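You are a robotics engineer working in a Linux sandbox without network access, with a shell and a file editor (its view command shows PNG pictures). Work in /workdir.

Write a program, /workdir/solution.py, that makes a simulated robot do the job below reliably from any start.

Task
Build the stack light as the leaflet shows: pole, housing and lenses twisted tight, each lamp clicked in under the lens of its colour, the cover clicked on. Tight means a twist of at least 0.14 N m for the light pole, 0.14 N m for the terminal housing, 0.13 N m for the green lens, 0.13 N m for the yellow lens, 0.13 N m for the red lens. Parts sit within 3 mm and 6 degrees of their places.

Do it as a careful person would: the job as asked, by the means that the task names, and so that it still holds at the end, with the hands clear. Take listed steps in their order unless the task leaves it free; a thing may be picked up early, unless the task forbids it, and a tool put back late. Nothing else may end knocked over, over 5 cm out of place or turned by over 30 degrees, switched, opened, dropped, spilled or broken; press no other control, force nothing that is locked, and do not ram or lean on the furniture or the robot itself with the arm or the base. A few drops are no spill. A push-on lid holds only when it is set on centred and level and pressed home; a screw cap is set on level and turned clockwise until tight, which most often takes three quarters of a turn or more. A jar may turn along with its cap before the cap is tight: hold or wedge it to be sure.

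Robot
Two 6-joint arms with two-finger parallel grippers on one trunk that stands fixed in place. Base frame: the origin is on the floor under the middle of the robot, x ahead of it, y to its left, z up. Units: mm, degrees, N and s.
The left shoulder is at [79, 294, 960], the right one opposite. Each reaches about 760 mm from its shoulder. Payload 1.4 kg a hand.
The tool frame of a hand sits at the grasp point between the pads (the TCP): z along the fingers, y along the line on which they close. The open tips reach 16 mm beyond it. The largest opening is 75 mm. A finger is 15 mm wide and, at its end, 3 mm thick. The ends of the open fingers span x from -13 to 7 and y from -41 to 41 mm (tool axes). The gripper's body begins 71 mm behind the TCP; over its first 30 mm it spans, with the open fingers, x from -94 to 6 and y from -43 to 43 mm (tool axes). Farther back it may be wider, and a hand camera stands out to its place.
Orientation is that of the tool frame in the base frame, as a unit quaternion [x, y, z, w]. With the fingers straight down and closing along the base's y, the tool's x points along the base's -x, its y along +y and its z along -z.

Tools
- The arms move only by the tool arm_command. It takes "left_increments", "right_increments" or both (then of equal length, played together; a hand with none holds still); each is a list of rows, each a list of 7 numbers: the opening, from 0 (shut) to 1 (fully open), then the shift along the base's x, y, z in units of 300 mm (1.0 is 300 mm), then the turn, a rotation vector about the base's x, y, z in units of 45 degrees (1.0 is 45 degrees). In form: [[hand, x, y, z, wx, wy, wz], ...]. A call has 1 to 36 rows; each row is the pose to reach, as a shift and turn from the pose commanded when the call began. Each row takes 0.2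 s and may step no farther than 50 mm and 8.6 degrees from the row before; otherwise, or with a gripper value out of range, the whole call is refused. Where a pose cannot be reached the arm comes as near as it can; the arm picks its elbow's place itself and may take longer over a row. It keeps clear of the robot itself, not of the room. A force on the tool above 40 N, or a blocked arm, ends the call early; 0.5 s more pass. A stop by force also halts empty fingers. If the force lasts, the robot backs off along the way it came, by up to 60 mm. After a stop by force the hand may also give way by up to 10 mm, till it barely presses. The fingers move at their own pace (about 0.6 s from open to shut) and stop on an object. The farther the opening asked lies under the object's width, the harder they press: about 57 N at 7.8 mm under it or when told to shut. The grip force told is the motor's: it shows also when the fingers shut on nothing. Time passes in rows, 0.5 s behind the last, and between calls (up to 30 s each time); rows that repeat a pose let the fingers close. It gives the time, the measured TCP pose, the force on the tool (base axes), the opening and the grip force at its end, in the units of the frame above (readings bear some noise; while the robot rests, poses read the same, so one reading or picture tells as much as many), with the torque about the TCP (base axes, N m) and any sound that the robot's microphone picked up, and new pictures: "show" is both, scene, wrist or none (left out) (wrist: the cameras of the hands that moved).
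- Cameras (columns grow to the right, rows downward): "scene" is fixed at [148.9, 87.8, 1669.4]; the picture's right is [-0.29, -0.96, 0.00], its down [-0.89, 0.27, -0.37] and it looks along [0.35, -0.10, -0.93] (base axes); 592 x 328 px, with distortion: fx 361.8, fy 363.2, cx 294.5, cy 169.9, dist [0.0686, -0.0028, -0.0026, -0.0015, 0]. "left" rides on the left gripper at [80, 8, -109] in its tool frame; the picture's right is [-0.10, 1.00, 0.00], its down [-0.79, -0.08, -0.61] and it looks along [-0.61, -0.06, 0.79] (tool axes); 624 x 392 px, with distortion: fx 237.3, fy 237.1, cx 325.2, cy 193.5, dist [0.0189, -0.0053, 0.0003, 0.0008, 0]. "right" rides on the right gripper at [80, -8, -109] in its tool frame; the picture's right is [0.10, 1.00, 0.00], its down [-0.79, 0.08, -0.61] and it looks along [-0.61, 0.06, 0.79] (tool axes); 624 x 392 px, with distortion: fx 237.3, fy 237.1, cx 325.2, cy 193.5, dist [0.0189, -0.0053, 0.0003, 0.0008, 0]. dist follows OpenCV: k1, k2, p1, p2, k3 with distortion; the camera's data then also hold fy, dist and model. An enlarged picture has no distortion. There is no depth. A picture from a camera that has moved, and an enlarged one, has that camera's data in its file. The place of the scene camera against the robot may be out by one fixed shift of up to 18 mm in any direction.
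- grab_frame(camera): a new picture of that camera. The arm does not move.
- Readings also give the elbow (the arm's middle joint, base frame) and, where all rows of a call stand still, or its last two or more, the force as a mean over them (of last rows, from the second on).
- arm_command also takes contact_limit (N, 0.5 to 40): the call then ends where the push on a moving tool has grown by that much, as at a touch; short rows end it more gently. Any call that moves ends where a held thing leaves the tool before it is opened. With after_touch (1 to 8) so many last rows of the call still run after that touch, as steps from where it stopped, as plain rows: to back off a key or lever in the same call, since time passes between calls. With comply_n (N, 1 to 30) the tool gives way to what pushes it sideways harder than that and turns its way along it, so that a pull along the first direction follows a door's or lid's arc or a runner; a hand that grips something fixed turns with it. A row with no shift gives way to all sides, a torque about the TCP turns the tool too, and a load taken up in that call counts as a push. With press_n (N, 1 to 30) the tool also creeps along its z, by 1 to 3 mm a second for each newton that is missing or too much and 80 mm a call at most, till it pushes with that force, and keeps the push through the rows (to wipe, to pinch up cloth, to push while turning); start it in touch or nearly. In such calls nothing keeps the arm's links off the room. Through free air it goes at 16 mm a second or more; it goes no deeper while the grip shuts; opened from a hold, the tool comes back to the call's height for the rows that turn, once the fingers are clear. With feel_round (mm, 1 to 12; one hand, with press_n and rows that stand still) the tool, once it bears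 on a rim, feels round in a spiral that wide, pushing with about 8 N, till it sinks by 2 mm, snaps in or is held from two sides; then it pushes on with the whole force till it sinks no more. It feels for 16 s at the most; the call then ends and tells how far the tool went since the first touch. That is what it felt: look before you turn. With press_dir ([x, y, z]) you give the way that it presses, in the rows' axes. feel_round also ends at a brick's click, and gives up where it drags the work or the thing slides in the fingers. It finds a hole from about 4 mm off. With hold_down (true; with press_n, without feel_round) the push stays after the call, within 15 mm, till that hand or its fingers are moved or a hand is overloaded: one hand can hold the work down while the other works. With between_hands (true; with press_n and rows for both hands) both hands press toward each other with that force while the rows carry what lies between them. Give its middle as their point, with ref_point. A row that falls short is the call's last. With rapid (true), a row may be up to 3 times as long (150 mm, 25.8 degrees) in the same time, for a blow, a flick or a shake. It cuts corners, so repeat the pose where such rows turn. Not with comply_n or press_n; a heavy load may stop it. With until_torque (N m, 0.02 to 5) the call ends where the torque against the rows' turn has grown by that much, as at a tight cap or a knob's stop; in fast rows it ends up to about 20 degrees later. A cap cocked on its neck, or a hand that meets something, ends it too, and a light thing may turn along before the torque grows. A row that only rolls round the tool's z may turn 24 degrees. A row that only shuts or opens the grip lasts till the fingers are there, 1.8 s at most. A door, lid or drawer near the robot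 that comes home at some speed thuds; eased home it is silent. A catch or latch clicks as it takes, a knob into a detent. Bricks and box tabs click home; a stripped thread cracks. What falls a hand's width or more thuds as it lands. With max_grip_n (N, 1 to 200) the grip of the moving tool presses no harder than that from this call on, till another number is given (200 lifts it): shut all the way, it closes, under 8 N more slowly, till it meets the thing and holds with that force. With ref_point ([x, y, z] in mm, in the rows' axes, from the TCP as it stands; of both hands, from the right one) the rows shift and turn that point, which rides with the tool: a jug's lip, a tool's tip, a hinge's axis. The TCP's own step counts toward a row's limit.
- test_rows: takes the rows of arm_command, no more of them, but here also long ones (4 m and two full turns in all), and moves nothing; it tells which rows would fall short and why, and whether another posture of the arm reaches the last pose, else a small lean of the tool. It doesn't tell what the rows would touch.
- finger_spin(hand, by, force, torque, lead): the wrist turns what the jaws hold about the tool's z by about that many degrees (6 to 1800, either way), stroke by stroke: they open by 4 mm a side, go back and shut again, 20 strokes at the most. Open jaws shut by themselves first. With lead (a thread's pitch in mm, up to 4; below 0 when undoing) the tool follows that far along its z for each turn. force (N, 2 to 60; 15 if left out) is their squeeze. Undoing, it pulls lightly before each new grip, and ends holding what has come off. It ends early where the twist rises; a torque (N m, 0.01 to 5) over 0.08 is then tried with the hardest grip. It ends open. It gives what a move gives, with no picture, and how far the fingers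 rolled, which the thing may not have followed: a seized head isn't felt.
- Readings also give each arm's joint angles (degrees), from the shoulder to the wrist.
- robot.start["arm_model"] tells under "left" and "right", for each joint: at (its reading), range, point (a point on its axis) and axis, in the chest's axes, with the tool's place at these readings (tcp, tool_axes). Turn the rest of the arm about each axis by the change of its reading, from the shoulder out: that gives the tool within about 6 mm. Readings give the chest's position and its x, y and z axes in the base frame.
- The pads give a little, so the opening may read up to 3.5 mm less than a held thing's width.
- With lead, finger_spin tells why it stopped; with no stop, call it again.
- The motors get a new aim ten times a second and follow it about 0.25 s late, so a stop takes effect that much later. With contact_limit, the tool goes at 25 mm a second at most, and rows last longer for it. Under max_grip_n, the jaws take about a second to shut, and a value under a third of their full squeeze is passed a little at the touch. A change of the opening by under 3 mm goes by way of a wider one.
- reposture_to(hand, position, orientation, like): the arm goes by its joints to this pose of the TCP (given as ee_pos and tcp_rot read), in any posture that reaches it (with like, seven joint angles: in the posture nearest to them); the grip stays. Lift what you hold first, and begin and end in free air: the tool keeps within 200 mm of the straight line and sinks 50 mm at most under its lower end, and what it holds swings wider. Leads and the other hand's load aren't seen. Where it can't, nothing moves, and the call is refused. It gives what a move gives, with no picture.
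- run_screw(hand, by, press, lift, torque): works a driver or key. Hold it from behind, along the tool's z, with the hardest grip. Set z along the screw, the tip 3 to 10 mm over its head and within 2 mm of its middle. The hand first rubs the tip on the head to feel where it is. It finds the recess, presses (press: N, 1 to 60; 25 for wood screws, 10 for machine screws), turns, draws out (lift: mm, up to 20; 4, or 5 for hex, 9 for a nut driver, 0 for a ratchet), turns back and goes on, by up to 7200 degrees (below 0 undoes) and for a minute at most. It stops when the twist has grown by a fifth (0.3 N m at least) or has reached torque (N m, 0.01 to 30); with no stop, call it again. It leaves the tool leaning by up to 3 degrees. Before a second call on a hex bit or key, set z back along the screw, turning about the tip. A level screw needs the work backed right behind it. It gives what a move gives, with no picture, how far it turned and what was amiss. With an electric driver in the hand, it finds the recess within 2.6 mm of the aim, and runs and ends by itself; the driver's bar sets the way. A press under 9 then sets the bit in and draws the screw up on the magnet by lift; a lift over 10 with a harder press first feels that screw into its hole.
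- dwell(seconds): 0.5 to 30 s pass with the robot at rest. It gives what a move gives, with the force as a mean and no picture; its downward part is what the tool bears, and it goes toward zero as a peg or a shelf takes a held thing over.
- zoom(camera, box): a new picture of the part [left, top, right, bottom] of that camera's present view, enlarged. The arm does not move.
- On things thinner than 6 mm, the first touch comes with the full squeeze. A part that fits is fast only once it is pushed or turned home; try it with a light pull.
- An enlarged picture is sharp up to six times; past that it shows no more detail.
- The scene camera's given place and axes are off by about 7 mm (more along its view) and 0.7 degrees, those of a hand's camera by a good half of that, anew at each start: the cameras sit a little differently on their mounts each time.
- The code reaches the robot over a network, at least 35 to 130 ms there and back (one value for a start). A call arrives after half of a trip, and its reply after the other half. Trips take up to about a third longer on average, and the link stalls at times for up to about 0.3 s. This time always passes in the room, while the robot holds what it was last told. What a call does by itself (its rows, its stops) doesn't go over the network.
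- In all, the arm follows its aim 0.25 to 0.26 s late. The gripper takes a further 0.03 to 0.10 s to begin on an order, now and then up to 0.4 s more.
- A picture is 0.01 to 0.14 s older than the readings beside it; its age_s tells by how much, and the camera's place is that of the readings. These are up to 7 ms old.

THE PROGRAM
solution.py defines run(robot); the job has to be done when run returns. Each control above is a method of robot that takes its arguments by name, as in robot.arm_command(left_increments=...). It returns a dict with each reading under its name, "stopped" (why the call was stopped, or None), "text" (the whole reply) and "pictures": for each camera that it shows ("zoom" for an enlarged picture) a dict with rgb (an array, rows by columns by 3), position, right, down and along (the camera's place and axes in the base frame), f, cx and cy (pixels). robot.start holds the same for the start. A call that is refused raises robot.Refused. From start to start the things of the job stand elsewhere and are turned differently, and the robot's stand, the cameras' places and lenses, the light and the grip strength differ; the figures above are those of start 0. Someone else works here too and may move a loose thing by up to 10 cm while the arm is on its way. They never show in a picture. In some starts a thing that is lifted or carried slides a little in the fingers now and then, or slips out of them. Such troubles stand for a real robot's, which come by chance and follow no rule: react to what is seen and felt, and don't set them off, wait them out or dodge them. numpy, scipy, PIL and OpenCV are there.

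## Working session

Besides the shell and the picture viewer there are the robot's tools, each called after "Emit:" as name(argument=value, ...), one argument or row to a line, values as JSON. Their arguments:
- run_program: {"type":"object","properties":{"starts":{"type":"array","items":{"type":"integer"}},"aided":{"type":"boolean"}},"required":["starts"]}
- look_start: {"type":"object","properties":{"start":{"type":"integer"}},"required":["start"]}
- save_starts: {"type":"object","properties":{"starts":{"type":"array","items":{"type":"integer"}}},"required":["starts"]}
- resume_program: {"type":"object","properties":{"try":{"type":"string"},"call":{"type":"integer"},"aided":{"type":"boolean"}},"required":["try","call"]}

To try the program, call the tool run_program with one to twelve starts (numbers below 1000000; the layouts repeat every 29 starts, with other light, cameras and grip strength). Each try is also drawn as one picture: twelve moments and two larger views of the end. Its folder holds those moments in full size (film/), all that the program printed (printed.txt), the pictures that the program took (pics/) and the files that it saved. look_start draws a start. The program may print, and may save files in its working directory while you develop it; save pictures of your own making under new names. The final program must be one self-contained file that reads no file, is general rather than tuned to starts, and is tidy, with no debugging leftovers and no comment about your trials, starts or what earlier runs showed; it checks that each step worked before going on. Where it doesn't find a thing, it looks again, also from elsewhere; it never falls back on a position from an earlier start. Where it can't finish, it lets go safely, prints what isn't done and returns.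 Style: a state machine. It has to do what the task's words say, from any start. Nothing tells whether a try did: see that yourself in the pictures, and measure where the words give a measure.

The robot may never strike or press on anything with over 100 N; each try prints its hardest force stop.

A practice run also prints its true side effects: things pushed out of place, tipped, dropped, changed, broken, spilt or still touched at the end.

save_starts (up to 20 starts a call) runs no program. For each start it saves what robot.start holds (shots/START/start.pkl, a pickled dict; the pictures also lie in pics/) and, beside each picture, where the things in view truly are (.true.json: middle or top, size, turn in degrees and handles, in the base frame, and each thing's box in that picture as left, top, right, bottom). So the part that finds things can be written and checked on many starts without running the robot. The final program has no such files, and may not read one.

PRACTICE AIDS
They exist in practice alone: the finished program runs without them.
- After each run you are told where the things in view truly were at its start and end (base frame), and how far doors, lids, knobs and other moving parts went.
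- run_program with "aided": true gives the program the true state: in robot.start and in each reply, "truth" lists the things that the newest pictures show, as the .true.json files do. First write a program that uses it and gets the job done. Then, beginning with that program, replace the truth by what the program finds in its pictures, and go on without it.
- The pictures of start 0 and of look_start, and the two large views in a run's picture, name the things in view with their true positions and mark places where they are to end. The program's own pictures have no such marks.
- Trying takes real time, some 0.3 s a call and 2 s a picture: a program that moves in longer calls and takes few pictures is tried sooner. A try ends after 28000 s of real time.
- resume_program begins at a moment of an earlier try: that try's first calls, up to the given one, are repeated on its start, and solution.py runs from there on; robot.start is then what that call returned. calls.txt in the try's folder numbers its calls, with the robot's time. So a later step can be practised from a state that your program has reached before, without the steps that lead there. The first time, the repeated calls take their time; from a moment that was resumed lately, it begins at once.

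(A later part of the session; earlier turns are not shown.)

```bash
cd /workdir; cat src/d_fit.py src/e_rig.py
```

```text
# ----------------------------------------------------------------- sensing


class Fit:
    """One Kalman update of the belief from the edges in a view.

    state() gives six numbers for each thing in the view; outline(view) gives, by index, a thing's
    edges and how they move with its six numbers.
    """
    MATCH = 0.45

    def __init__(self, belief, state, outline):
        self.belief, self.outline, self.prior = belief, outline, belief.mean.copy()
        self.slopes = belief.slopes(state)
        self.link = belief.cov @ self.slopes.T
        self.spread = self.slopes @ self.link
        self.evidence = {}
        self.moved = self.gain = self.doubt = None
        self.solve()

    def solve(self):
        size = len(self.spread)
        weight, pull = np.zeros((size, size)), np.zeros(size)
        for k, (block, vector) in self.evidence.items():
            weight[6 * k:6 * k + 6, 6 * k:6 * k + 6], pull[6 * k:6 * k + 6] = block, vector
        shrink = np.linalg.inv(np.eye(size) + weight @ self.spread)
        self.belief.mean = self.prior + self.link @ shrink @ pull
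        self.moved, self.gain = (self.spread @ shrink @ pull).reshape(-1, 6), shrink @ weight
        self.doubt = self.spread - self.spread @ self.gain @ self.spread

    def weigh(self, k, edges, slopes, offsets, weights, bias):
        """Note the evidence of one outline, which as a whole may be swollen, scaled or shifted by about bias pixels."""
        spokes = edges.pixels - edges.pixels.mean(0)
        scale = (edges.normals * spokes).sum(1) / np.linalg.norm(spokes, axis=1).mean()
        scale *= max(1, 0.5 * edges.view.focal / edges.points[:, 2].mean())
        design = np.c_[slopes, np.sign(edges.change[:, 0]), scale, edges.normals]
        normal = (design.T * weights) @ design + np.diag([0] * 6 + [bias ** -2] * 4)
        pull = (design.T * weights) @ offsets
        drop = normal[:6, 6:] @ np.linalg.inv(normal[6:, 6:])
        self.evidence[k] = normal[:6, :6] - drop @ normal[6:, :6], pull[:6] - drop @ pull[6:]

    def blur(self, k, slopes):
        """How many pixels a thing's edges may still be off."""
        doubt = self.doubt[6 * k:6 * k + 6, 6 * k:6 * k + 6]
        return np.sqrt(max(((slopes @ doubt) * slopes).sum(1).max(), 0))

    def catch(self, view):
        """Slide each uncertain outline over the view, clearest first; returns those that match nowhere."""
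        missing, outlines = set(), self.outline(view)
        for k in sorted(outlines, key=lambda k: -np.linalg.norm(outlines[k][0].change, axis=1).sum()):
            if k not in outlines or self.blur(k, outlines[k][1]) < 1.5:
                continue
            edges, slopes = outlines[k]
            blur = self.blur(k, slopes)
            span = np.arange(-int(min(3 * blur, 45)), int(min(3 * blur, 45)) + 1, 1.0)
            shifts = np.stack(np.meshgrid(span, span), -1).reshape(-1, 2)
            support = edges.support(shifts) - 0.015 * (shifts ** 2).sum(1) / blur ** 2
            if support.max() < 0.25:
                missing.add(k)
                continue
            offsets = edges.normals @ shifts[support.argmax()] + slopes @ self.moved[k]
            self.weigh(k, edges, slopes, offsets, np.full(len(edges), 1 / len(edges)), 1.0)
            self.solve()
            outlines = self.outline(view)
        return missing

    def refine(self, view, reach, skip):
        """Pull the outlines onto the edges within reach pixels; returns the share of each that then fits."""
        found = {}
        for k, (edges, slopes) in self.outline(view).items():
            offsets, trust = edges.locate(reach)
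            found[k] = edges, slopes, offsets + slopes @ self.moved[k], trust
        for scale in (reach / 2, reach / 3, reach / 4):
            self.evidence = {}
            for k, (edges, slopes, offsets, trust) in found.items():
                if k not in skip:
                    weights = trust ** 2 / (1 + ((offsets - slopes @ self.moved[k]) / scale) ** 2)
                    self.weigh(k, edges, slopes, offsets, weights * min(1, 100 / len(edges)) / (reach / 4) ** 2, 0.2)
            self.solve()
        scores = {}
        for k, (edges, slopes, offsets, trust) in found.items():
            fits = (trust > 0) & (abs(offsets - slopes @ self.moved[k]) < 1)
            scores[k] = np.average(fits, weights=np.minimum(np.linalg.norm(edges.change, axis=1), 0.7))
        return scores

    def run(self, view):
        views = [view]
        while views[0].focal > 420:
            views.insert(0, views[0].halved())
        skip = self.catch(views[0])
        for picture, reach in [(views[0], 5), (views[0], 4)] + [(each, 3) for each in views] + [(view, 2)]:
            scores = self.refine(picture, reach, skip)
        scores = self.refine(view, 2, {k for k, score in scores.items() if score < self.MATCH})
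        self.belief.cov -= self.link @ self.gain @ self.link.T
        self.belief.cov = (self.belief.cov + self.belief.cov.T) / 2
        return scores


Sighting = namedtuple("Sighting", "score shot part pixel radius middle")


def best_claim(sightings, tolerance):
    """The strongest set of sightings of one part that agree within tolerance degrees, and its strength."""
    middles = np.array([each.middle for each in sightings])
    eyes = np.array([each.shot.arm.camera()[:3, 3] for each in sightings])
    best = [], 0
    for first in sightings:
        angles = np.degrees(np.linalg.norm(unit(first.middle - eyes) - unit(middles - eyes), axis=1)) / tolerance
        votes = sorted(((each.score * (1 - angle ** 2 / 2), each) for each, angle in zip(sightings, angles)
                        if each.part is first.part and angle < 1), key=lambda vote: -vote[0])
        strength = sum(weight * 0.85 ** k for k, (weight, _) in enumerate(votes))
        if strength > best[1] and len({each.shot for _, each in votes}) > 1:
            best = [each for _, each in votes], strength
    return best


class Shot:
    """A picture from a hand's camera, with the arms as they stood when it was taken."""

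    def __init__(self, arm, picture):
        self.arm, self.other = copy.copy(arm), copy.copy(arm.rig.other(arm))
        self.view = View.of(picture, arm.gains)

    def scene(self, layout=None):
        """Both grippers and the parts of a layout, in the camera's frame."""
        back = inverse(self.arm.camera())
        return Scene([self.solid(part, *place) for part, place in (layout or {}).items()],
                     [apply(back @ arm.tool(), hull) for arm in (self.arm, self.other) for hull in hand_hulls(arm.opening)])

    def solid(self, part, base, axis):
        """A part at this place, in the camera's frame."""
        back = inverse(self.arm.camera())
        return part.profile, apply(back, base), back[:3, :3] @ axis

    def pixels(self, points):
        local = apply(inverse(self.arm.camera()), points)
        return self.view.pixels(np.maximum(local, [-np.inf, -np.inf, 1]))

    def ground(self, pixels, height):
        """Where the rays of pixels come down to a height over the table, and their depth there."""
        camera = self.arm.camera()
        rays = self.view.rays(pixels) @ camera[:3, :3].T
        depth = (TABLE_Z + height - camera[2, 3]) / np.minimum(rays[..., 2], -1e-3)
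        return camera[:3, 3] + rays * depth[..., None], depth

    def materials(self):
        materials = self.view.materials()
        materials[self.scene().mask(self.view) | ~self.view.contains(lattice((0, 0), self.view.size), 1)] = HIDDEN
        return materials

    def vacant(self, part, layout):
        """Whether the picture shows bare table where the part should be in sight."""
        pixels = np.argwhere(grown(Scene([self.solid(part, *layout[part])], []).mask(self.view), -3))[:, ::-1]
        rays = self.view.rays(pixels)
        clear = self.scene(layout).cast(rays)[0] >= hit_solid(*self.solid(part, *layout[part]), rays)[0]
        seen = self.materials[pixels[clear, 1], pixels[clear, 0]]
        return (seen == TABLE).sum() > 15 + 0.5 * (seen != HIDDEN).sum()

    def likeness(self, part, base, axis, reach):
        """How much the picture looks like the part standing free near this place, and the shift in pixels to there."""
        solid = self.solid(part, base, axis)
        rim = self.view.pixels(contours(*solid, 4)[0])
        if not self.view.contains(rim, -30).all():
            return 0, np.zeros(2)
        low, high = (rim.min(0) - 7).astype(int), (rim.max(0) + 8).astype(int)
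        drawn = Scene([solid], []).cast(self.view.rays(lattice(low, high)))[1]
        seen = sample(self.materials, lattice(low - reach, high + reach), cv2.INTER_NEAREST)

        def share(zone, materials):
            hits = cv2.matchTemplate(np.float32(np.isin(seen, materials)), np.float32(zone), cv2.TM_CCORR)
            return np.clip(hits / max(zone.sum(), 1), 0, 1)

        inside = drawn != TABLE
        main = [material for material in (BLACK, STEEL, *TINTS.values()) if (drawn == material).sum() > 0.15 * inside.sum()]
        body = np.isin(drawn, main)
        score = (share(grown(inside, 6) & ~grown(inside, 2), [TABLE]) ** 0.7 * share(body & ~grown(body, -3), main)
                 * (1 - share(grown(inside, 3) & ~grown(inside, 1), main + list(TINTS.values()))) ** 2)
        for material in main:
            score *= share(drawn == material, [material])
        return score.max(), np.array(np.unravel_index(score.argmax(), score.shape)[::-1]) - reach

    def sightings(self, part):
        """Where the picture seems to show the part on the table."""
        shades = [part.profile[1, 2] if part.radius > 10 else part.profile[-1, 2]] + [BLACK] * int(part.radius > 20)
        thickness = inset(grown(grown(np.isin(self.materials, shades), 1), -1))
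        rows, columns = np.nonzero((thickness > 1) & (thickness == cv2.dilate(thickness, np.ones((9, 9)))))
        peaks, thickness = np.c_[columns, rows], thickness[rows, columns]
        radii = part.radius * self.view.focal / self.ground(peaks, part.height / 2)[1]
        tried, found = [], []
        for k in np.argsort(-thickness):
            pixel, radius = peaks[k], radii[k]
            if (0.3 < thickness[k] / radius < 1.6 and radius > part.radius * self.view.focal / 800
                    and all(apart(pixel, other) > 0.7 * radius for other in tried)):
                tried.append(pixel)
                for reach in (int(radius) + 4, 3):
                    middle = self.ground(pixel, part.height / 2)[0]
                    score, shift = self.likeness(part, middle - UP * part.height / 2, UP, reach)
                    pixel = pixel + shift
                    if score < 0.12:
                        break
                else:
                    found = [each for each in found if apart(each.pixel, pixel) > radius / 2]
                    found.append(Sighting(score, self, part, pixel, radius, self.ground(pixel, part.height / 2)[0]))
        return found


def trace(*args): pass


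class Rig:
    """The robot together with all that is known of it and of the parts."""

    def __init__(self, robot):
        self.robot, self.belief, self.parts = robot, Belief(), kit()
        self.arms = [Arm(self, hand) for hand in SIDE]

    def call(self, control, **arguments):
        reply = getattr(self.robot, control)(**arguments)
        if "left_ee_pos" in reply:
            for arm in self.arms:
                arm.read(reply)
        return reply

    def other(self, arm):
        return self.arms[arm is self.arms[0]]

    def held(self, arm):
        return next((part for part in self.parts if part.found and part.holder is arm), None)

    def frame(self, holder):
        """The frame in which a holder keeps its part."""
        if holder is None:
            return np.eye(4)
        if isinstance(holder, Arm):
            return holder.tool()
        base, axis = self.place(holder)
        return pose(rot(np.degrees([-axis[1], axis[0], 0])), base)

    def place(self, part):
        """The middle of a part's underside, and its axis."""
        frame, state = self.frame(part.holder), self.belief[part]
        return apply(frame, state[:3]), frame[:3, :3] @ unit(state[3:])

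    def seat(self, part):
        """The place that a part has when it is home on the light."""
        base, axis = self.place(part.under)
        return base + axis * (part.under.height - part.overlap), axis

    def gap(self, part):
        """How far a part is above its seat, and how far beside it."""
        seat, axis = self.seat(part)
        offset = self.place(part)[0] - seat
        return offset @ axis, np.linalg.norm(np.cross(offset, axis))

    def layout(self):
        """The places of the parts that are neither missing nor in a hand."""
        return {part: self.place(part) for part in self.parts if part.found and not isinstance(part.holder, Arm)}

    def put(self, part, holder, base, axis, spread, lean):
        """Believe the part to be here, within spread mm along the holder's axes and lean degrees."""
        back = inverse(self.frame(holder))
        part.found, part.holder = True, holder
        self.belief.reset(part, np.r_[apply(back, base), back[:3, :3] @ axis], np.zeros(6))
        self.doubt(part, spread, lean)

    def doubt(self, part, spread, lean=0.0, slide=0.0):
        """Allow that the part has shifted, leant, or slid along its own axis."""
        self.belief.loosen(part, np.r_[spread, np.radians([lean] * 3)])
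        self.belief.loosen(part, np.r_[self.belief[part][3:] * slide, 0, 0, 0][None])

    def lose(self, part):
        """Note that the part is gone from where it last was."""
        self.put(part, None, [*self.place(part)[0][:2], TABLE_Z], UP, [0, 0, 0], 0)
        part.found = part.fast = False

    def shoot(self, arm, points=None):
        """A new picture from a hand's camera, enlarged around some points if they are given."""
        if points is not None:
            whole = self.robot.start["pictures"][arm.hand]
            size = np.array(whole["rgb"].shape[1::-1])
            local = apply(inverse(arm.camera()), points)
            pixels = local[:, :2] / np.maximum(local[:, 2:], 1) * whole["f"] + [whole["cx"], whole["cy"]]
            half = size * max(((np.ptp(pixels, axis=0) + 16) / size).max(), 1 / 6) / 2
            if half[0] < 0.4 * size[0]:
                middle = np.clip((pixels.min(0) + pixels.max(0)) / 2, half, size - half)
                corners = [int(round(v)) for v in np.r_[middle - half, middle + half]]
                return Shot(arm, self.call("zoom", camera=arm.hand, box=corners)["pictures"]["zoom"])
        return Shot(arm, self.call("grab_frame", camera=arm.hand)["pictures"][arm.hand])

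    def balance(self, shots):
        """Find the gains that give the table one colour in both cameras, and apply them to these shots."""
        spots = box(range(350, 651, 20), range(-200, 201, 20), [TABLE_Z])
        for arm in self.arms:
            own, colours = [shot for shot in shots if shot.arm.hand == arm.hand], []
            for shot in own:
                pixels = shot.pixels(spots)
                free = shot.view.contains(pixels) & (shot.scene().cast(shot.view.rays(pixels))[1] == TABLE)
                colours += list(sample(shot.view.rgb, pixels[None])[0][free])
            colour = np.median(colours, axis=0)
            for _ in range(3):
                off = np.linalg.norm((tones(colours) - tones(colour)) * [0.3, 1, 1], axis=1)
                colour = np.mean(np.array(colours)[off <= np.median(off)], axis=0)
            arm.gains = COLOURS[TABLE] / colour
            for shot in own:
                shot.view = View(shot.view.rgb * arm.gains, shot.view.focal, shot.view.centre)

    def locate(self, shots, tolerance):
        """Find the missing parts where several shots agree within tolerance degrees, and learn from that."""
        sightings = [each for part in self.parts if not part.found for shot in shots for each in shot.sightings(part)
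                     if shot.scene(self.layout()).cast(shot.view.rays(each.pixel))[1] == TABLE]
        accepted = []
        while sightings:
            claim, strength = best_claim(sightings, tolerance)
            if strength < 0.6:
                break
            part = claim[0].part
            trace('claim', claim, strength, sightings, tolerance)
            self.put(part, None, claim[0].middle - UP * part.height / 2, UP, [40, 40, 0.05], 0.05)
            accepted += claim
            sightings = [each for each in sightings if each.part is not part and not any(
                each.shot is used.shot and apart(each.pixel, used.pixel) < 1.2 * used.radius for used in claim)]

        def misses():
            return np.ravel([(each.shot.pixels(self.place(each.part)[0] + UP * each.part.height / 2) - each.pixel) / 2
                             for each in accepted])

        if accepted:
            self.belief.learn(misses)
            for shot in shots:
                shot.arm.unsettle(0.0)
                self.observe(shot)
                shot.arm.unsettle(0.0)

    def observe(self, shot):
        """Fit the known parts to a picture and learn from it; returns how well each part in sight matched (0 to 1)."""
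        parts, scene = [part for part in self.parts if part.found], shot.scene()
        for arm in self.arms:
            arm.unsettle(0.99)

        def state():
            back = inverse(shot.arm.camera())
            return np.ravel([(apply(back, base), back[:3, :3] @ axis) for base, axis in map(self.place, parts)])

        def outline(view):
            scene.solids = [(part.profile, *at) for part, at in zip(parts, state().reshape(-1, 2, 3))]
            found = {}
            for k, solid in enumerate(scene.solids):
                edges = scene.edges(view, solid)
                if len(edges) >= 10:
                    slopes, lever, axis = edges.slopes(), edges.points - solid[1], solid[2]
                    found[k] = edges, np.c_[slopes, np.cross(np.cross(lever, slopes), axis)]
            return found

        scores = Fit(self.belief, state, outline).run(shot.view)
        trace('observe', shot, outline, parts, scores)
        return {parts[k]: score for k, score in scores.items()}

    def track(self, shot, part):
        """Observe a picture, and take the part to have slid or been pushed if it then matches clearly better."""
        before = self.belief.saved()
        scores = self.observe(shot)
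        if scores.get(part, 1) < 0.8:
            plain = self.belief.saved()
            self.belief.restore(before)
            if part.holder is None:
                self.doubt(part, [12, 12, 0])
            else:
                self.doubt(part, [2, 0.3, 2], 3, 10)
            others = self.observe(shot)
            if others.get(part, 0) > max(scores[part] + 0.12, Fit.MATCH):
                trace('JUMP', part.name, scores[part], others[part], (self.belief.mean - before[0])[self.belief.slots[part]])
                return others
            self.belief.restore(plain)
        return scores

    def observe_fingers(self, shot):
        """Learn where the camera sits on the hand from the outline of the open fingers."""
        arm = shot.arm

        def outline(view):
            points, tangents = [], []
            for side in (-1, 1):
                corners = apply(inverse(arm.mount()), (FINGER_OUTLINE + [0, arm.opening / 2, 0]) * [1, side, 1])
                for a, b in zip(corners, corners[1:]):
                    count = 2 + int(np.linalg.norm(view.pixels(b) - view.pixels(a)) / 2.5)
                    points += list(np.linspace(a, b, 2 * count + 1)[1::2])
                    tangents += [side * (b - a)] * count
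            edges = Edges(view, np.array(points), np.array(tangents))
            return {0: (edges, -np.c_[edges.slopes(), np.radians(np.cross(edges.points, edges.slopes()))])}

        return Fit(self.belief, lambda: self.belief[arm.hand, "mount"].copy(), outline).run(shot.view).get(0, 0)
```

```bash
cd /workdir; cat src/f_space.py src/g_plan.py
```

```text
# ---------------------------------------------------------------- planning


class Space:
    """Where the table is bare, and how high the things stand that are no part of the kit."""
    CELL, LOW, HIGH = 5, np.array([-300, -900]), np.array([1000, 900])
    LEVELS = (0, 20, 40, 70, 110, 160, 220, 280)

    def __init__(self, rig, shots):
        self.cells = lattice(self.LOW, self.HIGH, self.CELL)
        heights = self.carve(shots, rig.layout())
        self.margins = inset(heights == 0) * self.CELL
        table = self.hull(self.margins > 10)
        reach = np.min([apart(self.cells, arm.chain.base) for arm in rig.arms], axis=0)
        before_table = self.hull(table | (reach < 420)) & ~table
        self.heights = np.minimum(heights, np.where(before_table, 40, np.maximum(40, 1.5 * (reach - 270))))
        self.distances = [np.maximum(inset(self.heights <= height) - 0.5, 0) * self.CELL for height in self.LEVELS[:-1]]

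    def carve(self, shots, layout):
        """For each cell, the lowest level through which the table was seen."""
        pictures = []
        for shot in shots:
            picture = np.where(shot.materials == HIDDEN, HIDDEN, OTHER).astype(np.uint8)
            picture[grown(shot.scene(layout).mask(shot.view), 2) & ~grown(picture == HIDDEN, 3)] = BLACK
            picture[grown(grown(shot.materials == TABLE, -2), 2)] = TABLE
            pictures.append(picture)
        heights = np.full(self.cells.shape[:2], self.LEVELS[-1])
        for height in self.LEVELS[-2::-1]:
            points = np.insert(self.cells, 2, TABLE_Z + height, axis=2)
            seen = np.array([sample(picture, shot.pixels(points), cv2.INTER_NEAREST) for shot, picture in zip(shots, pictures)])
            free = (seen == TABLE).sum(0) + 0.5 * (seen == BLACK).sum(0) > (seen == OTHER).sum(0)
            free |= (seen == TABLE).any(0) & (height > 0)
            for part, (base, _) in layout.items():
                free |= apart(self.cells, base) < part.radius + 8
            heights[grown(grown(grown(free, -2), 3), -1)] = height
        return heights

    @staticmethod
    def hull(mask):
        mask = mask.astype(np.uint8)
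        return cv2.fillConvexPoly(mask, cv2.convexHull(cv2.findNonZero(mask)), 1) > 0

    def read(self, grid, points):
        index = np.clip(np.round((points[..., :2] - self.LOW) / self.CELL).astype(int), 0, np.array(grid.shape[::-1]) - 1)
        return grid[index[..., 1], index[..., 0]]

    def distance(self, points):
        """How far points are from the nearest foreign thing."""
        return np.min([np.hypot(self.read(grid, points), np.maximum(points[..., 2] - TABLE_Z - top, 0))
                       for grid, top in zip(self.distances, self.LEVELS[1:])], axis=0)

    def spots(self, radius):
        """Places with this much bare table around them."""
        return np.insert(self.cells[::3, ::3][self.margins[::3, ::3] > radius], 2, TABLE_Z, axis=1).astype(float)


# Balls (x, y, z, radius) that fill a finger and the rest of a hand in tool axes, and the links at the rest angles.
FINGER_BALLS = np.array([(4, 1, 13, 3), (-5, 1, 13, 3)] + [(x, 2, 2, 3.5) for x in (5, -5, -15)]
                        + [(x, 3, -12, 4) for x in (5, -10, -26)] + [(x, 6, -28, 7) for x in (2, -18, -38)]
                        + [(x, 11, -50, 12) for x in (-2, -22, -42, -62)])
HAND_BALLS = np.array([(x, y, -76, 17) for x in (-84, -58, -32, -5) for y in (-46, -16, 16, 46)]
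                      + [(-47, 0, z, 33) for z in (-110, -140)]
                      + [(-90, 0, -100, 16), (81, 0, -120, 21), (50, 0, -123, 10), (20, 0, -123, 10)])
LINK_BALLS = {2: [(x, 0, 1284, 42) for x in (130, 180, 230, 280)], 3: [(325, 0, 1284, 48), (399, 0, 1345, 45)],
              4: [(399, 0, 1284, 38)]}
SHELF_EDGE, SHELF_TOP = 180, 865
CRUISE_Z = 1060  # clears all that stands on the table, the finished light included

Grasp = namedtuple("Grasp", "arm yaw tilt postures")
Transfer = namedtuple("Transfer", "part pick drop spot")
Stroke = namedtuple("Stroke", "arm tilt first last postures")


def grip_pose(part, base, yaw, tilt):
    """The tool pose that holds an upright part."""
    axes, beyond = attitude(yaw, tilt), min(part.height / 14, 3.5) * np.sin(np.radians(tilt))
    return pose(axes, base + UP * part.grip_height + level(yaw) * beyond - axes @ [min(tilt / 8, 4), 0, 15])


def polar_pose(arm, bearing, reach, z, yaw, tilt):
    """A tool pose relative to an arm's base; the yaw counts from the bearing."""
    return pose(attitude(bearing + yaw, tilt), arm.chain.base + level(bearing) * reach + UP * z)


def without(layout, *parts):
    return {part: place for part, place in layout.items() if part not in parts}


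def cylinder_distance(points, base, axis, radius, height):
    along = (points - base) @ axis
    across = np.sqrt(np.maximum(np.square(points - base).sum(-1) - along ** 2, 0))
    return np.hypot(np.maximum(across - radius, 0), np.maximum(abs(along - height / 2) - height / 2, 0))


class Planner:
    """Chooses the building site, grasps, places to set things down, lookouts and the ways between them."""

    def __init__(self, rig, space):
        self.rig, self.space, self.site = rig, space, None

    def balls(self, arm, postures, opening, load=None):
        """The centres of the balls that fill an arm and its load in each of some postures, and their radii."""
        frames, fingers = arm.stand() @ arm.chain.frames(np.array(postures)), FINGER_BALLS + [0, opening / 2, 0, 0]
        hand = [HAND_BALLS, fingers, fingers * [1, -1, 1, 1]]
        if load:
            base, axis = self.rig.belief[load].reshape(2, 3)
            hand.append(np.r_[base + axis * load.height / 2, np.hypot(load.radius, load.height / 2)])
        groups = [(frames[5] @ arm.chain.tool, np.vstack(hand))]
        groups += [(frames[link], np.add(balls, [0, arm.chain.base[1], 0, 0])) for link, balls in LINK_BALLS.items()]
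        centres = [balls[:, :3] @ frame[:, :3, :3].swapaxes(1, 2) + frame[:, None, :3, 3] for frame, balls in groups]
        return np.concatenate(centres, axis=1), np.concatenate([balls[:, 3] for _, balls in groups])

    def distance(self, points, layout):
        """How far points are from the table, the robot's trunk, foreign things and the parts of a layout."""
        gaps = [points[..., 2] - TABLE_Z + 10, self.space.distance(points),
                np.hypot(np.maximum(points[..., 0] - SHELF_EDGE, 0), np.maximum(points[..., 2] - SHELF_TOP, 0))]
        gaps += [cylinder_distance(points, arm.chain.base + UP * SHELF_TOP, UP, 75, 145) for arm in self.rig.arms]
        gaps += [cylinder_distance(points, *place, part.radius, part.height) for part, place in layout.items()]
        return np.min(gaps, axis=0)

    def clearance(self, arm, postures, layout, opening=FULL_OPENING, load=None, partner=None):
        """The free room around an arm in each of some postures; partner gives postures of the other arm."""
        centres, radii = self.balls(arm, postures, opening, load)
        gaps = self.distance(centres, layout)
        if partner is not None:
            others, sizes = self.balls(self.rig.other(arm), partner, FULL_OPENING)
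            for each in others:
                gaps = np.minimum(gaps, (np.linalg.norm(centres[:, :, None] - each, axis=3) - sizes).min(2) - 25)
        return (gaps - radii).min(1)

    def route(self, arm, goal):
        """The postures through which an arm gets safely to a goal posture; None if there is no way."""
        start, layout, partner = arm.posture(), self.rig.layout(), [self.rig.other(arm).posture()]
        ends = np.array([arm.tool(posture)[:3, 3] for posture in (start, goal)])
        bearings, reaches = [arm.bearing(end) for end in ends], np.clip(apart(ends, arm.chain.base), 300, 460)
        up, over, down = (arm.solve(polar_pose(arm, np.dot(bearings, mix), reaches @ mix, CRUISE_Z, 0, 38))
                          for mix in ([1, 0], [0.5, 0.5], [0, 1]))
        rise, sink = (arm.solve(shifted(arm.tool(posture), UP * 110)) for posture in (start, goal))
        best, best_slack = None, -np.inf
        for vias in ([], [sink], [rise], [rise, sink], [over], [up], [down], [up, sink], [rise, down], [up, down],
                     [rise, up, down], [up, down, sink], [rise, up, down, sink]):
            way = [start] + [via for via in vias if via is not None] + [goal]
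            postures = np.vstack([np.linspace(a, b, 2 + int(abs(a - b).max() / 2.5)) for a, b in zip(way, way[1:])])
            room = self.clearance(arm, postures, layout, max(arm.opening, arm.grip), self.rig.held(arm), partner)
            track = arm.chain.forward(postures)[:, :3, 3]
            wanted = np.min([room[k] - 3 + 0.2 * np.linalg.norm(track - track[k], axis=1) for k in (0, -1)], axis=0)
            slack = (room - np.clip(wanted, min(room[0], 3) - 3, 25)).min()
            if slack >= 0:
                return way[1:]
            if slack > best_slack and room.min() > min(room[0] - 3, 2):
                best, best_slack = way[1:], slack
        return best

    def grasp(self, arm, part, base, layout, tilts=(25, 33, 16, 41, 8, 48, 0, 54, 59, -8, -16)):
        """How an arm can come down on the part standing at base, or set it there; None if it cannot."""
        options = sorted((abs(tilt - 26) / 8 + abs(turn) / 25, tilt, turn) for tilt in tilts for turn in range(-96, 97, 12))
        best, best_merit = None, -np.inf
        for cost, tilt, turn in options:
            if 11 - cost <= best_merit:
                break
            yaw = arm.bearing(base) + turn
            tool, postures = grip_pose(part, base, yaw, tilt), []
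            for lift in (0, HOVER / 2, HOVER):
                postures.append(arm.solve(shifted(tool, UP * lift), 2))
                if postures[-1] is None:
                    break
            else:
                room = self.clearance(arm, postures, without(layout, part), part.opening).min()
                if room > 3 and min(room, 11) - cost > best_merit:
                    best, best_merit = Grasp(arm, yaw, tilt, postures), min(room, 11) - cost
        return best

    def grasps(self, part, layout):
        found = [self.grasp(arm, part, layout[part][0], layout) for arm in self.rig.arms]
        return sorted((grasp for grasp in found if grasp), key=lambda grasp: abs(grasp.tilt - 26))

    def stroke(self, part, base, layout):
        """The widest clockwise turn that a hand can give a part of the light in one grip."""
        for tilt, arm in itertools.product((0, 8, 16, 24), sorted(self.rig.arms, key=lambda arm: apart(arm.chain.base, base))):
            bearing, postures = arm.bearing(base), {}
            for way in (1, -1):
                for turn in range(0, 106 * way, 15 * way):
                    posture = arm.solve(grip_pose(part, base, bearing + turn, tilt), 2.5)
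                    if posture is None or self.clearance(arm, [posture], without(layout, part), part.opening)[0] < 6:
                        break
                    postures[bearing + turn] = posture
            if len(postures) > 6:
                return Stroke(arm, tilt, max(postures), min(postures), list(postures.values()))
        return None

    def lookouts(self, arm, target, partner, rises, across=None):
        """Postures from which an arm's camera sees a point, first those at right angles to a heading."""
        layout, bearing = self.rig.layout(), arm.bearing(target)
        options = sorted((distance / 100 + abs(rise - rises[0]) / 25 + abs(turn) / 60
                          + (0 if across is None else 4 * (level(bearing + turn) @ level(across)) ** 2),
                          distance, rise, bearing + turn)
                         for distance in (250, 300, 360, 440, 540) for rise in rises for turn in range(-75, 76, 15))
        for _, distance, rise, yaw in options:
            eye = target + distance * (np.sin(np.radians(rise)) * UP - np.cos(np.radians(rise)) * level(yaw))
            axes = attitude(yaw, 56 - rise)
            tool = pose(axes, eye - axes @ arm.mount()[:3, 3])
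            posture = arm.solve(tool, 3)
            if (posture is not None and apart(tool[:3, 3], arm.chain.base) > 225
                    and self.space.distance(np.linspace(eye, target, 20)[:-2]).min() > 10
                    and self.clearance(arm, [posture], layout, partner=partner)[0] > 22
                    and self.route(arm, posture)):
                yield posture

    def seat(self, part):
        return self.site + UP * part.storey

    def future(self, part, layout):
        """The layout as it will be when the part's turn comes."""
        earlier = self.rig.parts[:self.rig.parts.index(part)]
        return {**layout, **{each: (self.seat(each), UP) for each in earlier}}

    def loose(self):
        return [part for part in self.rig.parts if part.found and part.holder is None and not part.fast]

    def direct(self, part, layout):
        """A transfer that takes the part to its seat in one grip; None if there is none."""
        for arm in sorted(self.rig.arms, key=lambda arm: apart(arm.chain.base, self.site)):
            pick = self.grasp(arm, part, layout[part][0], layout)
            if pick and (0 <= pick.tilt <= 41 or not part.under):
                drop = self.grasp(arm, part, self.seat(part), layout, [pick.tilt])
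                if drop:
                    return Transfer(part, pick, drop, None if part.under else self.site)
        return None

    def cut_off(self, part, layout):
        """Whether the light, grown to this part's turn, would itself bar the way to it."""
        return not self.grasps(part, self.future(part, {part: layout[part]}))

    def in_the_way(self, layout):
        foot = self.rig.parts[0]
        return [part for part in self.loose() if part is not foot
                and apart(layout[part][0], self.site) < foot.radius + part.radius + 18]

    def workable(self):
        """What it costs to twist the lowest and the highest thread at the site; infinite if it can't be done."""
        threaded = [part for part in self.rig.parts if part.torque]
        strokes = [self.stroke(part, self.seat(part), {}) for part in (threaded[0], threaded[1], threaded[-1])]
        return sum(stroke.tilt / 5 + (210 + stroke.last - stroke.first) / 60 if stroke else np.inf for stroke in strokes)

    def choose_site(self):
        """Pick the place for the foot: near one arm, in sight of the other, with little to clear away."""
        foot, layout = self.rig.parts[0], self.rig.layout()
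        spots = np.vstack([layout[foot][0], self.space.spots(foot.radius + 12)])
        near, far = np.sort([apart(spots, arm.chain.base) for arm in self.rig.arms], axis=0)
        costs = (np.maximum(abs(near - 315) - 20, 0) / 25 + np.maximum(abs(far - 560) - 80, 0) / 60
                 + np.maximum(80 - self.space.read(self.space.margins, spots), 0) / 15)
        for part, (base, _) in without(layout, foot).items():
            costs += np.clip((110 + part.radius - apart(spots, base)) / 40, 0, 1.2)
        costs[0] -= 1
        best, best_cost, tried = None, np.inf, []
        for k in np.argsort(costs):
            if len(tried) < 30 and costs[k] < best_cost and all(apart(spots[k], other) > 25 for other in tried):
                self.site = spots[k]
                tried.append(self.site)
                cost = costs[k] + self.workable() + len(self.in_the_way(layout))
                if cost < best_cost:
                    cost += sum(self.cut_off(part, layout) for part in self.rig.parts[1:])
                if cost < best_cost:
                    best, best_cost = self.site, cost
        self.site = best

    def set_aside(self, part, layout, lanes=()):
        """A transfer of the part to a handier spot out of some grasps' lanes, or first of a part that hems it in."""
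        picks = self.grasps(part, layout)
        if not picks:
            others = [each for each in self.loose() if each is not part]
            for lane in self.grasps(part, without(layout, *others)) if len(lanes) < 3 else []:
                for other in others:
                    if self.clearance(lane.arm, lane.postures, {other: layout[other]}, part.opening).min() <= 3:
                        transfer = self.set_aside(other, layout, lanes + (lane,))
                        if transfer:
                            return transfer
            return None
        return self.rehome(part, picks, layout, lanes)

    def rehome(self, part, picks, layout, lanes=()):
        """A transfer of the part, in one of some grasps, to a free spot from which it can best go onto the light."""
        spots = self.space.spots(part.radius + 18)
        crowd = {**self.future(self.rig.parts[1], {}), **without(layout, part)}
        gaps = np.min([apart(spots, base) - other.radius for other, (base, _) in crowd.items()]
                      + [apart(spots, self.site) - (80 if part.under else 0)], axis=0) - part.radius
        reaches = np.array([apart(spots, arm.chain.base) for arm in self.rig.arms])
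        costs = np.maximum(abs(reaches - 440) - 70, 0).sum(0) / 4 - np.minimum(gaps, 70)
        fallback, tried = None, [layout[part][0]]
        for spot in spots[gaps > 20][np.argsort(costs[gaps > 20])]:
            if len(tried) > 60 or apart(spot, tried).min() < 28 or any(
                    self.clearance(lane.arm, lane.postures, {part: (spot, UP)}).min()
                    < min(self.clearance(lane.arm, lane.postures, {}).min(), 15) for lane in lanes):
                continue
            tried.append(spot)
            for pick in picks:
                drop = self.grasp(pick.arm, part, spot, layout, [pick.tilt])
                then = self.future(part, {**layout, part: (spot, UP)})
                if drop and self.direct(part, then):
                    return Transfer(part, pick, drop, spot)
                if drop and not fallback and self.grasps(part, then):
                    fallback = Transfer(part, pick, drop, spot)
        return fallback

    def next_transfer(self, part):
        """The next thing to carry so that the part gets to its seat; None if no way is found."""
        layout = self.rig.layout()
        first = self.in_the_way(layout) if not part.under else []
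        for other in first + [each for each in self.loose() if each is not part and self.cut_off(each, layout)]:
            transfer = self.set_aside(other, layout)
            if transfer:
                return transfer
        return self.direct(part, layout) or self.set_aside(part, layout)
```

```bash
cd /workdir; cat src/h_job.py; cat dev/dbg.py
```

```text
# ----------------------------------------------------------------- the job

# Tool poses of the left arm as bearing, reach, height, yaw and tilt; the right arm mirrors them.
PARK = (15, 280, CRUISE_Z, 0, 30)
SURVEY = [(-15, 320, 930, -60, 0), (-18, 380, 930, 0, 30), (-35, 430, 900, 10, 35), (-50, 300, 900, 0, -5),
          (-45, 330, 900, 70, 15), (0, 280, 950, 0, 10)]
HOME = 1.5  # a part that is home lies at most this far above its seat
TORQUE_MARGIN = 1.5


def station(arm, bearing, reach, z, yaw, tilt):
    side = SIDE[arm.hand]
    return arm.chain.solve(polar_pose(arm, side * bearing, reach, z, side * yaw, tilt))


class Skills:
    """The moves and looks that the states of the job are made of."""

    def __init__(self, robot):
        self.rig, self.planner = Rig(robot), None
        self.foot = self.rig.parts[0]

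    def travel(self, arm, goal):
        way = self.planner.route(arm, goal)
        if way is None:
            raise Setback("no free way was found")
        arm.run_through(way, 35 if self.rig.held(arm) else 44)

    def park(self, arm):
        if abs(arm.posture() - station(arm, *PARK)).max() > 3:
            self.travel(arm, station(arm, *PARK))

    def approach(self, arm, postures):
        """Go to the last of some postures, with the other arm clear of them all."""
        other = self.rig.other(arm)
        if (self.planner.clearance(other, [other.posture()], {}, partner=postures)[0] < 15
                or not self.planner.route(arm, postures[-1])):
            self.park(other)
        self.travel(arm, postures[-1])

    def watch(self, part, worker, postures, across):
        """Post the other arm where it sees the part's seat while the worker is in any of some postures."""
        arm = self.rig.other(worker)
        posture = next(self.planner.lookouts(arm, self.rig.seat(part)[0] + 10 * UP, postures, (16, 26, 36), across), None)
        if posture is None:
            raise Setback("no view of the light was found")
        self.travel(arm, posture)
        self.glance(arm, self.foot)
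        self.check_kit()

    def glance(self, arm, part=None):
        """Take a wide picture, learn from it, and note the parts that are gone from their places."""
        rig, shot = self.rig, self.rig.shoot(arm)
        scores, layout = rig.track(shot, part), rig.layout()
        for each in layout:
            if each.holder is None and scores.get(each, 1) < Fit.MATCH and shot.vacant(each, layout):
                rig.lose(each)
        return shot

    def examine(self, arm, part, below=0):
        """Take an enlarged picture of a part and of so much under it; returns whether the part matched."""
        spread = (-part.radius - 8 - below / 3, part.radius + 8 + below / 3)
        shot = self.rig.shoot(arm, self.rig.place(part)[0] + box(spread, spread, (-below, part.height)))
        return self.rig.track(shot, part).get(part, 0) > Fit.MATCH

    def gauge(self, part):
        """Measure with both cameras how far a part is above its seat."""
        if not any([self.examine(arm, part, 20 + self.rig.gap(part)[0]) for arm in self.rig.arms]):
            raise Setback(f"the {part.name} is not seen at the light")
        trace('gauge', part, self.rig)
        return self.rig.gap(part)[0]

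    def check_kit(self):
        for part in self.rig.parts:
            if not part.found:
                raise Setback(f"the {part.name} is gone from its place")

    def clasp(self, arm, part):
        arm.set_grip(0)
        trace('clasp', arm.opening, part.width)
        if not -4 < arm.opening - part.width < 1:
            arm.set_grip(part.opening)
            raise Setback(f"the fingers missed the {part.name}")

    def offer(self, part, base, axis, gap):
        """The tool pose that has the held part gap mm above a place."""
        now, direction = self.rig.place(part)
        return shifted(turned(part.holder.tool(), turn_between(direction, axis), now), base + axis * gap - now)

    def swing(self, part, goal):
        """The turns of the shoulder and the wrist that take the underside of the held part to a nearby point."""
        arm, joints, change = part.holder, np.flatnonzero(SHOULDER + WRIST), np.zeros(6)
        for _ in range(3):
            base = apply(arm.tool(arm.posture() + change), self.rig.belief[part][:3])
            levers = np.radians(arm.chain.levers(arm.posture() + change, base))[joints]
            change[joints] += np.linalg.solve(levers.T, goal - base)
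        return change

    def insert(self, part):
        """Lower the held part into its mate. Friction holds all joints but those in use, which keeps the aim exact."""
        arm, rig = part.holder, self.rig
        lever = apart(rig.seat(part)[0], arm.chain.base)
        arm.settle(arm.need(self.offer(part, *rig.seat(part), part.overlap)) - SHOULDER * np.degrees(7 / lever), 2.5)
        for _ in range(4):
            self.gauge(part)
            seat, axis = rig.seat(part)
            change = self.swing(part, seat + axis * (part.overlap - 0.5))
            trace('trim', change)
            if np.linalg.norm(change * WRIST) < 0.16:
                break
            arm.settle(arm.posture() + change * WRIST, 0.4, WRIST)
        arm.run_through([arm.posture() + SHOULDER * (change + np.degrees(3.5 / lever))], 2)
        trace('entered', np.array(rig.gap(part)))
        arm.shake(arm.aim_for(arm.need(self.offer(part, *rig.seat(part), -1))), 0.1)
        arm.strain()
        rig.doubt(part, [0.3, 0, 0.3], 0.5)
        return self.gauge(part) < part.overlap - 1.5

    def release(self, part, holder):
        arm, (base, axis) = part.holder, self.rig.place(part)
        if holder is None:
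            self.rig.put(part, None, [*base[:2], TABLE_Z], UP, [2, 2, 0.05], 0.05)
        else:
            seat, axis = self.rig.seat(part)
            self.rig.put(part, holder, seat + axis * self.rig.gap(part)[0], axis, [0.3, 0.3, 1], 0.5)
        arm.bear(0)
        arm.set_grip(part.opening)
        arm.withdraw()

    def turn(self, part, stroke):
        """Grip the part on the light, turn it through one stroke and let go; returns whether it resisted as if tight."""
        arm, rig = stroke.arm, self.rig

        def hold(yaw):
            return arm.need(grip_pose(part, rig.place(part)[0], yaw, stroke.tilt))

        def drag():
            return abs(arm.q - arm.aim)[5] * STIFFNESS[5]

        now = stroke.first + wrap(heading(arm.tool()[:3, 1]) - stroke.first + 15) - 105
        arm.run_through([hold(yaw) for yaw in np.linspace(now, stroke.first, 12)], 20)
        idle = drag()
        self.gauge(part)
        arm.settle(hold(stroke.first), 1.5)
        self.clasp(arm, part)
        arm.bear(6)
        start, middle, torques = arm.tool(), rig.place(part)[0], [0.0]
        for begin in range(0, round(stroke.first - stroke.last) - 29, 30):
            arm.follow([arm.need(turned(start, -UP * angle, middle)) for angle in np.linspace(begin, begin + 30, 5)])
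            torques.append(drag() - idle)
            if min(torques[-2:]) > TORQUE_MARGIN * part.torque:
                break
        trace('turn', idle, np.array(torques[1:]), arm.torque, arm.force)
        arm.bear(0)
        arm.set_grip(part.opening)
        rig.doubt(self.foot, [3, 3, 0])
        rig.doubt(part, [0, 0, 1])
        return min(torques[-2:]) > TORQUE_MARGIN * part.torque


class Job(Skills):
    """The state machine: each state does one step, checks it and returns the next state."""
    PATIENCE = 14  # how often the plan may be made anew for one part

    def __init__(self, robot):
        super().__init__(robot)
        self.part, self.transfer, self.attempts = self.foot, None, Counter()

    def run(self, state):
        while state:
            trace('state', self, state)
            try:
                state = state()
            except (Setback, self.rig.robot.Refused) as setback:
                print(f"{state.__name__} ({self.part.name}): {setback}")
                state = {self.recover: self.plan, self.finish: None}.get(state, self.recover)

    def survey(self):
        """Look over the table with both hands' cameras, to find the parts, the free room and the arms' errors."""
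        rig = self.rig
        shots = [Shot(arm, rig.robot.start["pictures"][arm.hand]) for arm in rig.arms]
        for arm in rig.arms:
            arm.run_through([station(arm, *PARK)], 44)
        for arm in rig.arms:
            for view in SURVEY + [PARK]:
                arm.run_through([station(arm, *view)], 44)
                shots.append(rig.shoot(arm))
        rig.balance(shots)
        for shot in reversed(shots):
            rig.observe_fingers(shot)
        rig.locate(shots, 7)
        self.planner = Planner(rig, Space(rig, shots))
        return self.plan

    def plan(self):
        """Decide what comes next."""
        rig, planner = self.rig, self.planner
        if all(part.fast for part in rig.parts):
            return self.finish
        part = self.part = next(part for part in rig.parts if not part.fast)
        self.attempts[part] += 1
        if self.attempts[part] > self.PATIENCE:
            return self.finish
        if not all(each.found for each in rig.parts):
            return self.search
        if any(rig.held(arm) for arm in rig.arms):
            held, pick = self.transfer[:2]
            transfer = planner.rehome(held, [pick], {**rig.layout(), held: rig.place(held)})
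            if transfer is None:
                raise Setback(f"no spot was found for the {held.name}")
            self.transfer = transfer
            return self.set_down
        if part.holder:
            return self.twist
        if part is self.foot:
            if planner.site is None:
                planner.choose_site()
            if planner.site is None or apart(rig.place(part)[0], planner.site) < 15:
                part.fast = True
                return self.plan
        else:
            planner.site = rig.place(self.foot)[0]
        self.transfer = planner.next_transfer(part)
        if self.transfer is None:
            raise Setback("no way to fetch it was found")
        return self.pick

    def search(self):
        """Look for the missing parts, first where they last were, then all over the table."""
        rig, shots = self.rig, []
        places = [rig.place(part)[0] for part in rig.parts if not part.found and part in rig.belief.slots]
        for arm, posture in self.search_postures(places):
            self.approach(arm, [posture])
            shots.append(self.glance(arm))
            rig.locate(shots, 3)
            if all(part.found for part in rig.parts):
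                return self.plan
        raise Setback("a part was not found")

    def search_postures(self, places):
        for rise, place, arm in itertools.product((50, 36), places, self.rig.arms):
            partner = [station(self.rig.other(arm), *PARK)]
            for posture in self.planner.lookouts(arm, np.r_[place[:2], TABLE_Z], partner, (rise, rise + 8)):
                yield arm, posture
                break
        for arm, view in itertools.product(self.rig.arms, SURVEY):
            if self.planner.clearance(arm, [station(arm, *view)], self.rig.layout())[0] > 20:
                yield arm, station(arm, *view)

    def pick(self):
        """Take a part from the table."""
        rig, part, (arm, yaw, tilt, postures) = self.rig, self.transfer.part, self.transfer.pick
        expected = rig.place(part)[0]

        def hold(lift=0.0):
            return grip_pose(part, rig.place(part)[0] + UP * lift, yaw, tilt)

        arm.grip = part.opening
        self.approach(arm, postures)
        rig.doubt(part, [2, 2, 0])
        self.glance(arm, part)
        self.check_kit()
        for lift in (part.height - part.grip_height + 12, 0, 0, 0):
            if not self.examine(arm, part):
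                rig.lose(part)
            self.check_kit()
            if apart(rig.place(part)[0], expected) > 10:
                raise Setback(f"the {part.name} has moved")
            trace('pickmiss', (arm.tool() - hold())[:3, 3])
            miss = np.linalg.norm((arm.tool() - hold())[:3, 3])
            if miss < 2.5:
                break
            if miss > 10:
                arm.move(hold(lift))
            arm.settle(arm.need(hold(lift)), 2 + lift / 4)
        self.clasp(arm, part)
        rig.put(part, arm, *rig.place(part), [0.4, 0.25, 0.4], 0.5)
        rig.belief[part][[1, 4]] = 0
        arm.bear(-part.weight)
        arm.withdraw()
        return self.set_on if self.transfer.spot is None else self.set_down

    def carry(self):
        """Bring the held part over its destination, and see how it lies in the fingers there."""
        part, (arm, _, _, postures) = self.transfer.part, self.transfer.drop
        self.approach(arm, postures)
        self.rig.doubt(part, [0.7, 0.1, 0.7], 1.5, 2)
        self.glance(arm, part)
        self.check_kit()
        self.examine(arm, part)
        trace('inhand', self.rig.belief[part])

    def set_down(self):
        """Stand the held part on a free spot of the table."""
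        part, arm, spot = self.transfer.part, self.transfer.drop.arm, self.transfer.spot
        self.carry()
        arm.move(self.offer(part, spot, UP, 10))
        self.glance(arm, part)
        arm.settle(arm.need(self.offer(part, spot, UP, 8)), 3)
        arm.move(self.offer(part, spot, UP, -3), 2)
        self.release(part, None)
        if not self.examine(arm, part):
            self.rig.lose(part)
        return self.plan

    def set_on(self):
        """Set the held part on the light, centred and level."""
        rig, part, (arm, yaw, _, postures) = self.rig, self.part, self.transfer.drop
        rig.doubt(self.foot, [2, 2, 0])
        self.carry()
        self.watch(part, arm, postures, yaw)
        for _ in range(4):
            arm.move(self.offer(part, *rig.seat(part), part.overlap + 12), 7)
            self.gauge(part)
            if self.insert(part):
                break
        else:
            raise Setback("it did not go onto its seat")
        if not part.torque:
            return self.press
        self.release(part, part.under)
        return self.twist

    def press(self):
        """Push a lamp or the cover until it has clicked home."""
        rig, part, arm = self.rig, self.part, self.part.holder
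        for force in (8, 15, 22, 30):
            arm.push(force)
            rig.doubt(part, [0.5, 0, 0.5], 1)
            if self.gauge(part) < HOME:
                break
        else:
            raise Setback("it did not click")
        self.release(part, part.under)
        part.fast = self.gauge(part) < HOME
        return self.plan

    def twist(self):
        """Turn a threaded part clockwise, stroke by stroke, until it is down on its seat and tight."""
        rig, part = self.rig, self.part
        stroke = self.planner.stroke(part, rig.place(part)[0], rig.layout())
        if stroke is None:
            raise Setback("no hand has room to turn it")
        arm, yaw = stroke.arm, (stroke.first + stroke.last) / 2
        postures = stroke.postures + [arm.need(arm.above(grip_pose(part, rig.place(part)[0], yaw, stroke.tilt)))]
        arm.grip = part.opening
        self.approach(arm, postures)
        self.watch(part, arm, postures, None)
        self.glance(arm, self.foot)
        self.gauge(part)
        arm.move(grip_pose(part, rig.place(part)[0], yaw, stroke.tilt))
        tight = any(self.turn(part, stroke) for _ in range(10))
        arm.withdraw()
        part.fast = self.gauge(part) < HOME and tight
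        return self.plan

    def recover(self):
        """After a setback: note what the hands still hold, let go of all else, and draw them up."""
        rig = self.rig
        for arm in rig.arms:
            part = rig.held(arm)
            if part and arm.opening < part.width - 6:
                rig.lose(part)
            if rig.held(arm):
                arm.bear(-part.weight)
            elif arm.grip == 0:
                arm.bear(0)
                arm.set_grip(min(arm.opening + 30, FULL_OPENING))
            if self.planner.clearance(arm, [arm.posture()], rig.layout(), arm.opening, rig.held(arm))[0] < 20:
                arm.withdraw()
        return self.plan

    def finish(self):
        """Draw both hands clear, and tell what isn't done."""
        for arm in self.rig.arms:
            self.park(arm)
        missing = [part.name for part in self.rig.parts if not part.fast]
        print("Not done: " + ", ".join(missing) if missing else "The stack light is built.")


def run(robot):
    job = Job(robot)
    job.run(job.survey)

# development-only harness
import pickle, time, traceback, builtins, glob as _glob
np.set_printoptions(precision=2,suppress=True,linewidth=220,legacy='1.25')
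def short(p):
    n=getattr(p,'name',p);return {'light foot':'F','light pole':'P','terminal housing':'H','top cover':'C'}.get(n) or (n[0].upper() if 'lens' in n else n[0] if n.endswith('lamp') else n)
def strip(r): return {**r,'pictures':{k:{**p,'rgb':None} for k,p in r.get('pictures',{}).items()}}
class Spy:
    def __init__(s,robot):
        s._r=robot;s.start=robot.start;s.Refused=robot.Refused;s.log={0:('start',{},robot.start)};s.truth={};s.n=0;s.t=0;s.note(robot.start);s.rig=None
    def note(s,r):
        for t in r.get('truth',[]): s.truth[t['name'].replace(' insert','')]=t
    def __getattr__(s,name):
        def f(**k):
            try: r=getattr(s._r,name)(**k)
            except s.Refused as e: s.n+=1;s.log[s.n]=(name,k,None);say('REFUSED',name,e);raise
            s.n+=1;s.log[s.n]=(name,k,strip(r));s.note(r);s.t=r.get('time',s.t)
            ex=[l for l in r['text'].split('\n') if not l.startswith(('left_','right_','chest','time','taken','stops so')) and 'of its own' not in l and 'joints allow' not in l]
            if ex: say('REPLY',ex)
            return r
        return f
SPY=None;LOGF=None;OUT='.';SAVE=True
def say(*a):
    builtins.print(SPY.n,f'{SPY.t:.0f}s',*[round(float(x),2) if isinstance(x,float) else x for x in a],file=LOGF,flush=True)
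def print(*a): say('PRINT',*a);builtins.print(str(a[0])[:90])
def overlay(view,outl):
    im=np.clip(view.rgb,0,255).astype(np.uint8)
    for k,(e,_) in outl.items():
        d,w=e.locate(2)
        for p,g in zip(e.pixels,(w>0)&(abs(d)<1)): cv2.circle(im,tuple(int(a) for a in p*16),7,(0,255,255) if g else (255,0,255),-1,cv2.LINE_AA,4)
    return im[::-1,::-1]
def err(rig,p):
    t=SPY.truth.get(p.name)
    if not p.found: return short(p)+'?'+(f"{t['centre']}t{t['tilt']}" if t else '')
    b,a=rig.place(p);return short(p)+(f"{np.linalg.norm(b+a*p.height/2-t['centre']):.0f}"+(f"t{t['tilt']}" if t['tilt']>1 else '') if t else '')
def trace(kind,*a):
    if kind=='observe':
        shot,outline,parts,scores=a;view=shot.view
        say('obs',shot.arm.hand,f'x{view.focal/237.3:.1f}',' '.join(f'{short(parts[k])}{s:.2f}' for k,s in scores.items()))
        cv2.imwrite(f'{OUT}/o{SPY.n:04d}.jpg',overlay(view,outline(view))[:,:,::-1],[1,90])
    elif kind=='state':
        job,st=a;t=job.transfer
        say('STATE',st.__name__,short(job.part),t and f'{short(t.part)} {t.pick.arm.hand} t{t.pick.tilt} {t.spot}' if st.__name__=='pick' else '',' '.join(err(job.rig,p) for p in job.rig.parts) if SPY.truth and job.planner else '')
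        if SAVE and job.planner: ckpt(job,st.__name__)
    elif kind=='gauge':
        p,rig=a;s,ax=rig.seat(p);b,d=rig.place(p);t=SPY.truth.get(p.name);f=SPY.truth.get('light foot')
        say('gauge',short(p),b-s,np.degrees((d-ax)[:2]),t and (t['centre'],t['yaw'],t['tilt'],f['centre'][:2],f['yaw']))
    elif kind=='claim': say('claim',short(a[0][0].part),len(a[0]),a[1],a[0][0].middle)
    else: say(kind,*a)
SPACES={}
class _P(pickle.Pickler):
    top=None
    def persistent_id(s,o):
        if isinstance(o,Spy): return 'spy'
        if isinstance(o,type) and globals().get(o.__name__) is o: return 'c:'+o.__name__
        if isinstance(o,Space) and o is not s.top:
            if id(o) not in SPACES:
                SPACES[id(o)]=(f'sp_{SPY.n}.pkl',o);p=_P(open(SPACES[id(o)][0],'wb'));p.top=o;p.dump(o)
            return 's:'+SPACES[id(o)][0]
class _U(pickle.Unpickler):
    def persistent_load(s,p): return SPY if p=='spy' else globals()[p[2:]] if p[0]=='c' else _U(open(_U.dir+p[2:],'rb')).load()
def ckpt(job,name): _P(open(f'ck_{SPY.n}_{name}.pkl','wb')).dump((job,name,SPY.start['pictures']['left']['rgb'].shape,strip(SPY.start),SPY.truth,SPY.t))
def restore(run,n,name='*'):
    _U.dir=f'/workdir/runs/{run}/';import os
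    job,name,shape,SPY.start,SPY.truth,SPY.t=_U(open(min(_glob.glob(_U.dir+f'ck_{n}_{name}.pkl'),key=lambda f:'plan' not in f),'rb')).load();SPY.n=n
    for p in SPY.start['pictures'].values(): p['rgb']=np.zeros(shape,np.uint8)
    for p,k in zip(job.rig.parts,kit()): p.__dict__.update({a:b for a,b in k.__dict__.items() if a not in('found','holder','fast','under') or a not in p.__dict__})
    return job,getattr(job,name)
main=run
def run(robot):
    global SPY,LOGF
    SPY=Spy(robot);LOGF=open('log.txt','w');t0=time.time()
    try: main(SPY)
    except Exception: say(traceback.format_exc());builtins.print(traceback.format_exc()[-400:])
    finally:
        say('real',time.time()-t0,'cpu',time.process_time());pickle.dump(SPY.log,open('log.pkl','wb'))
```

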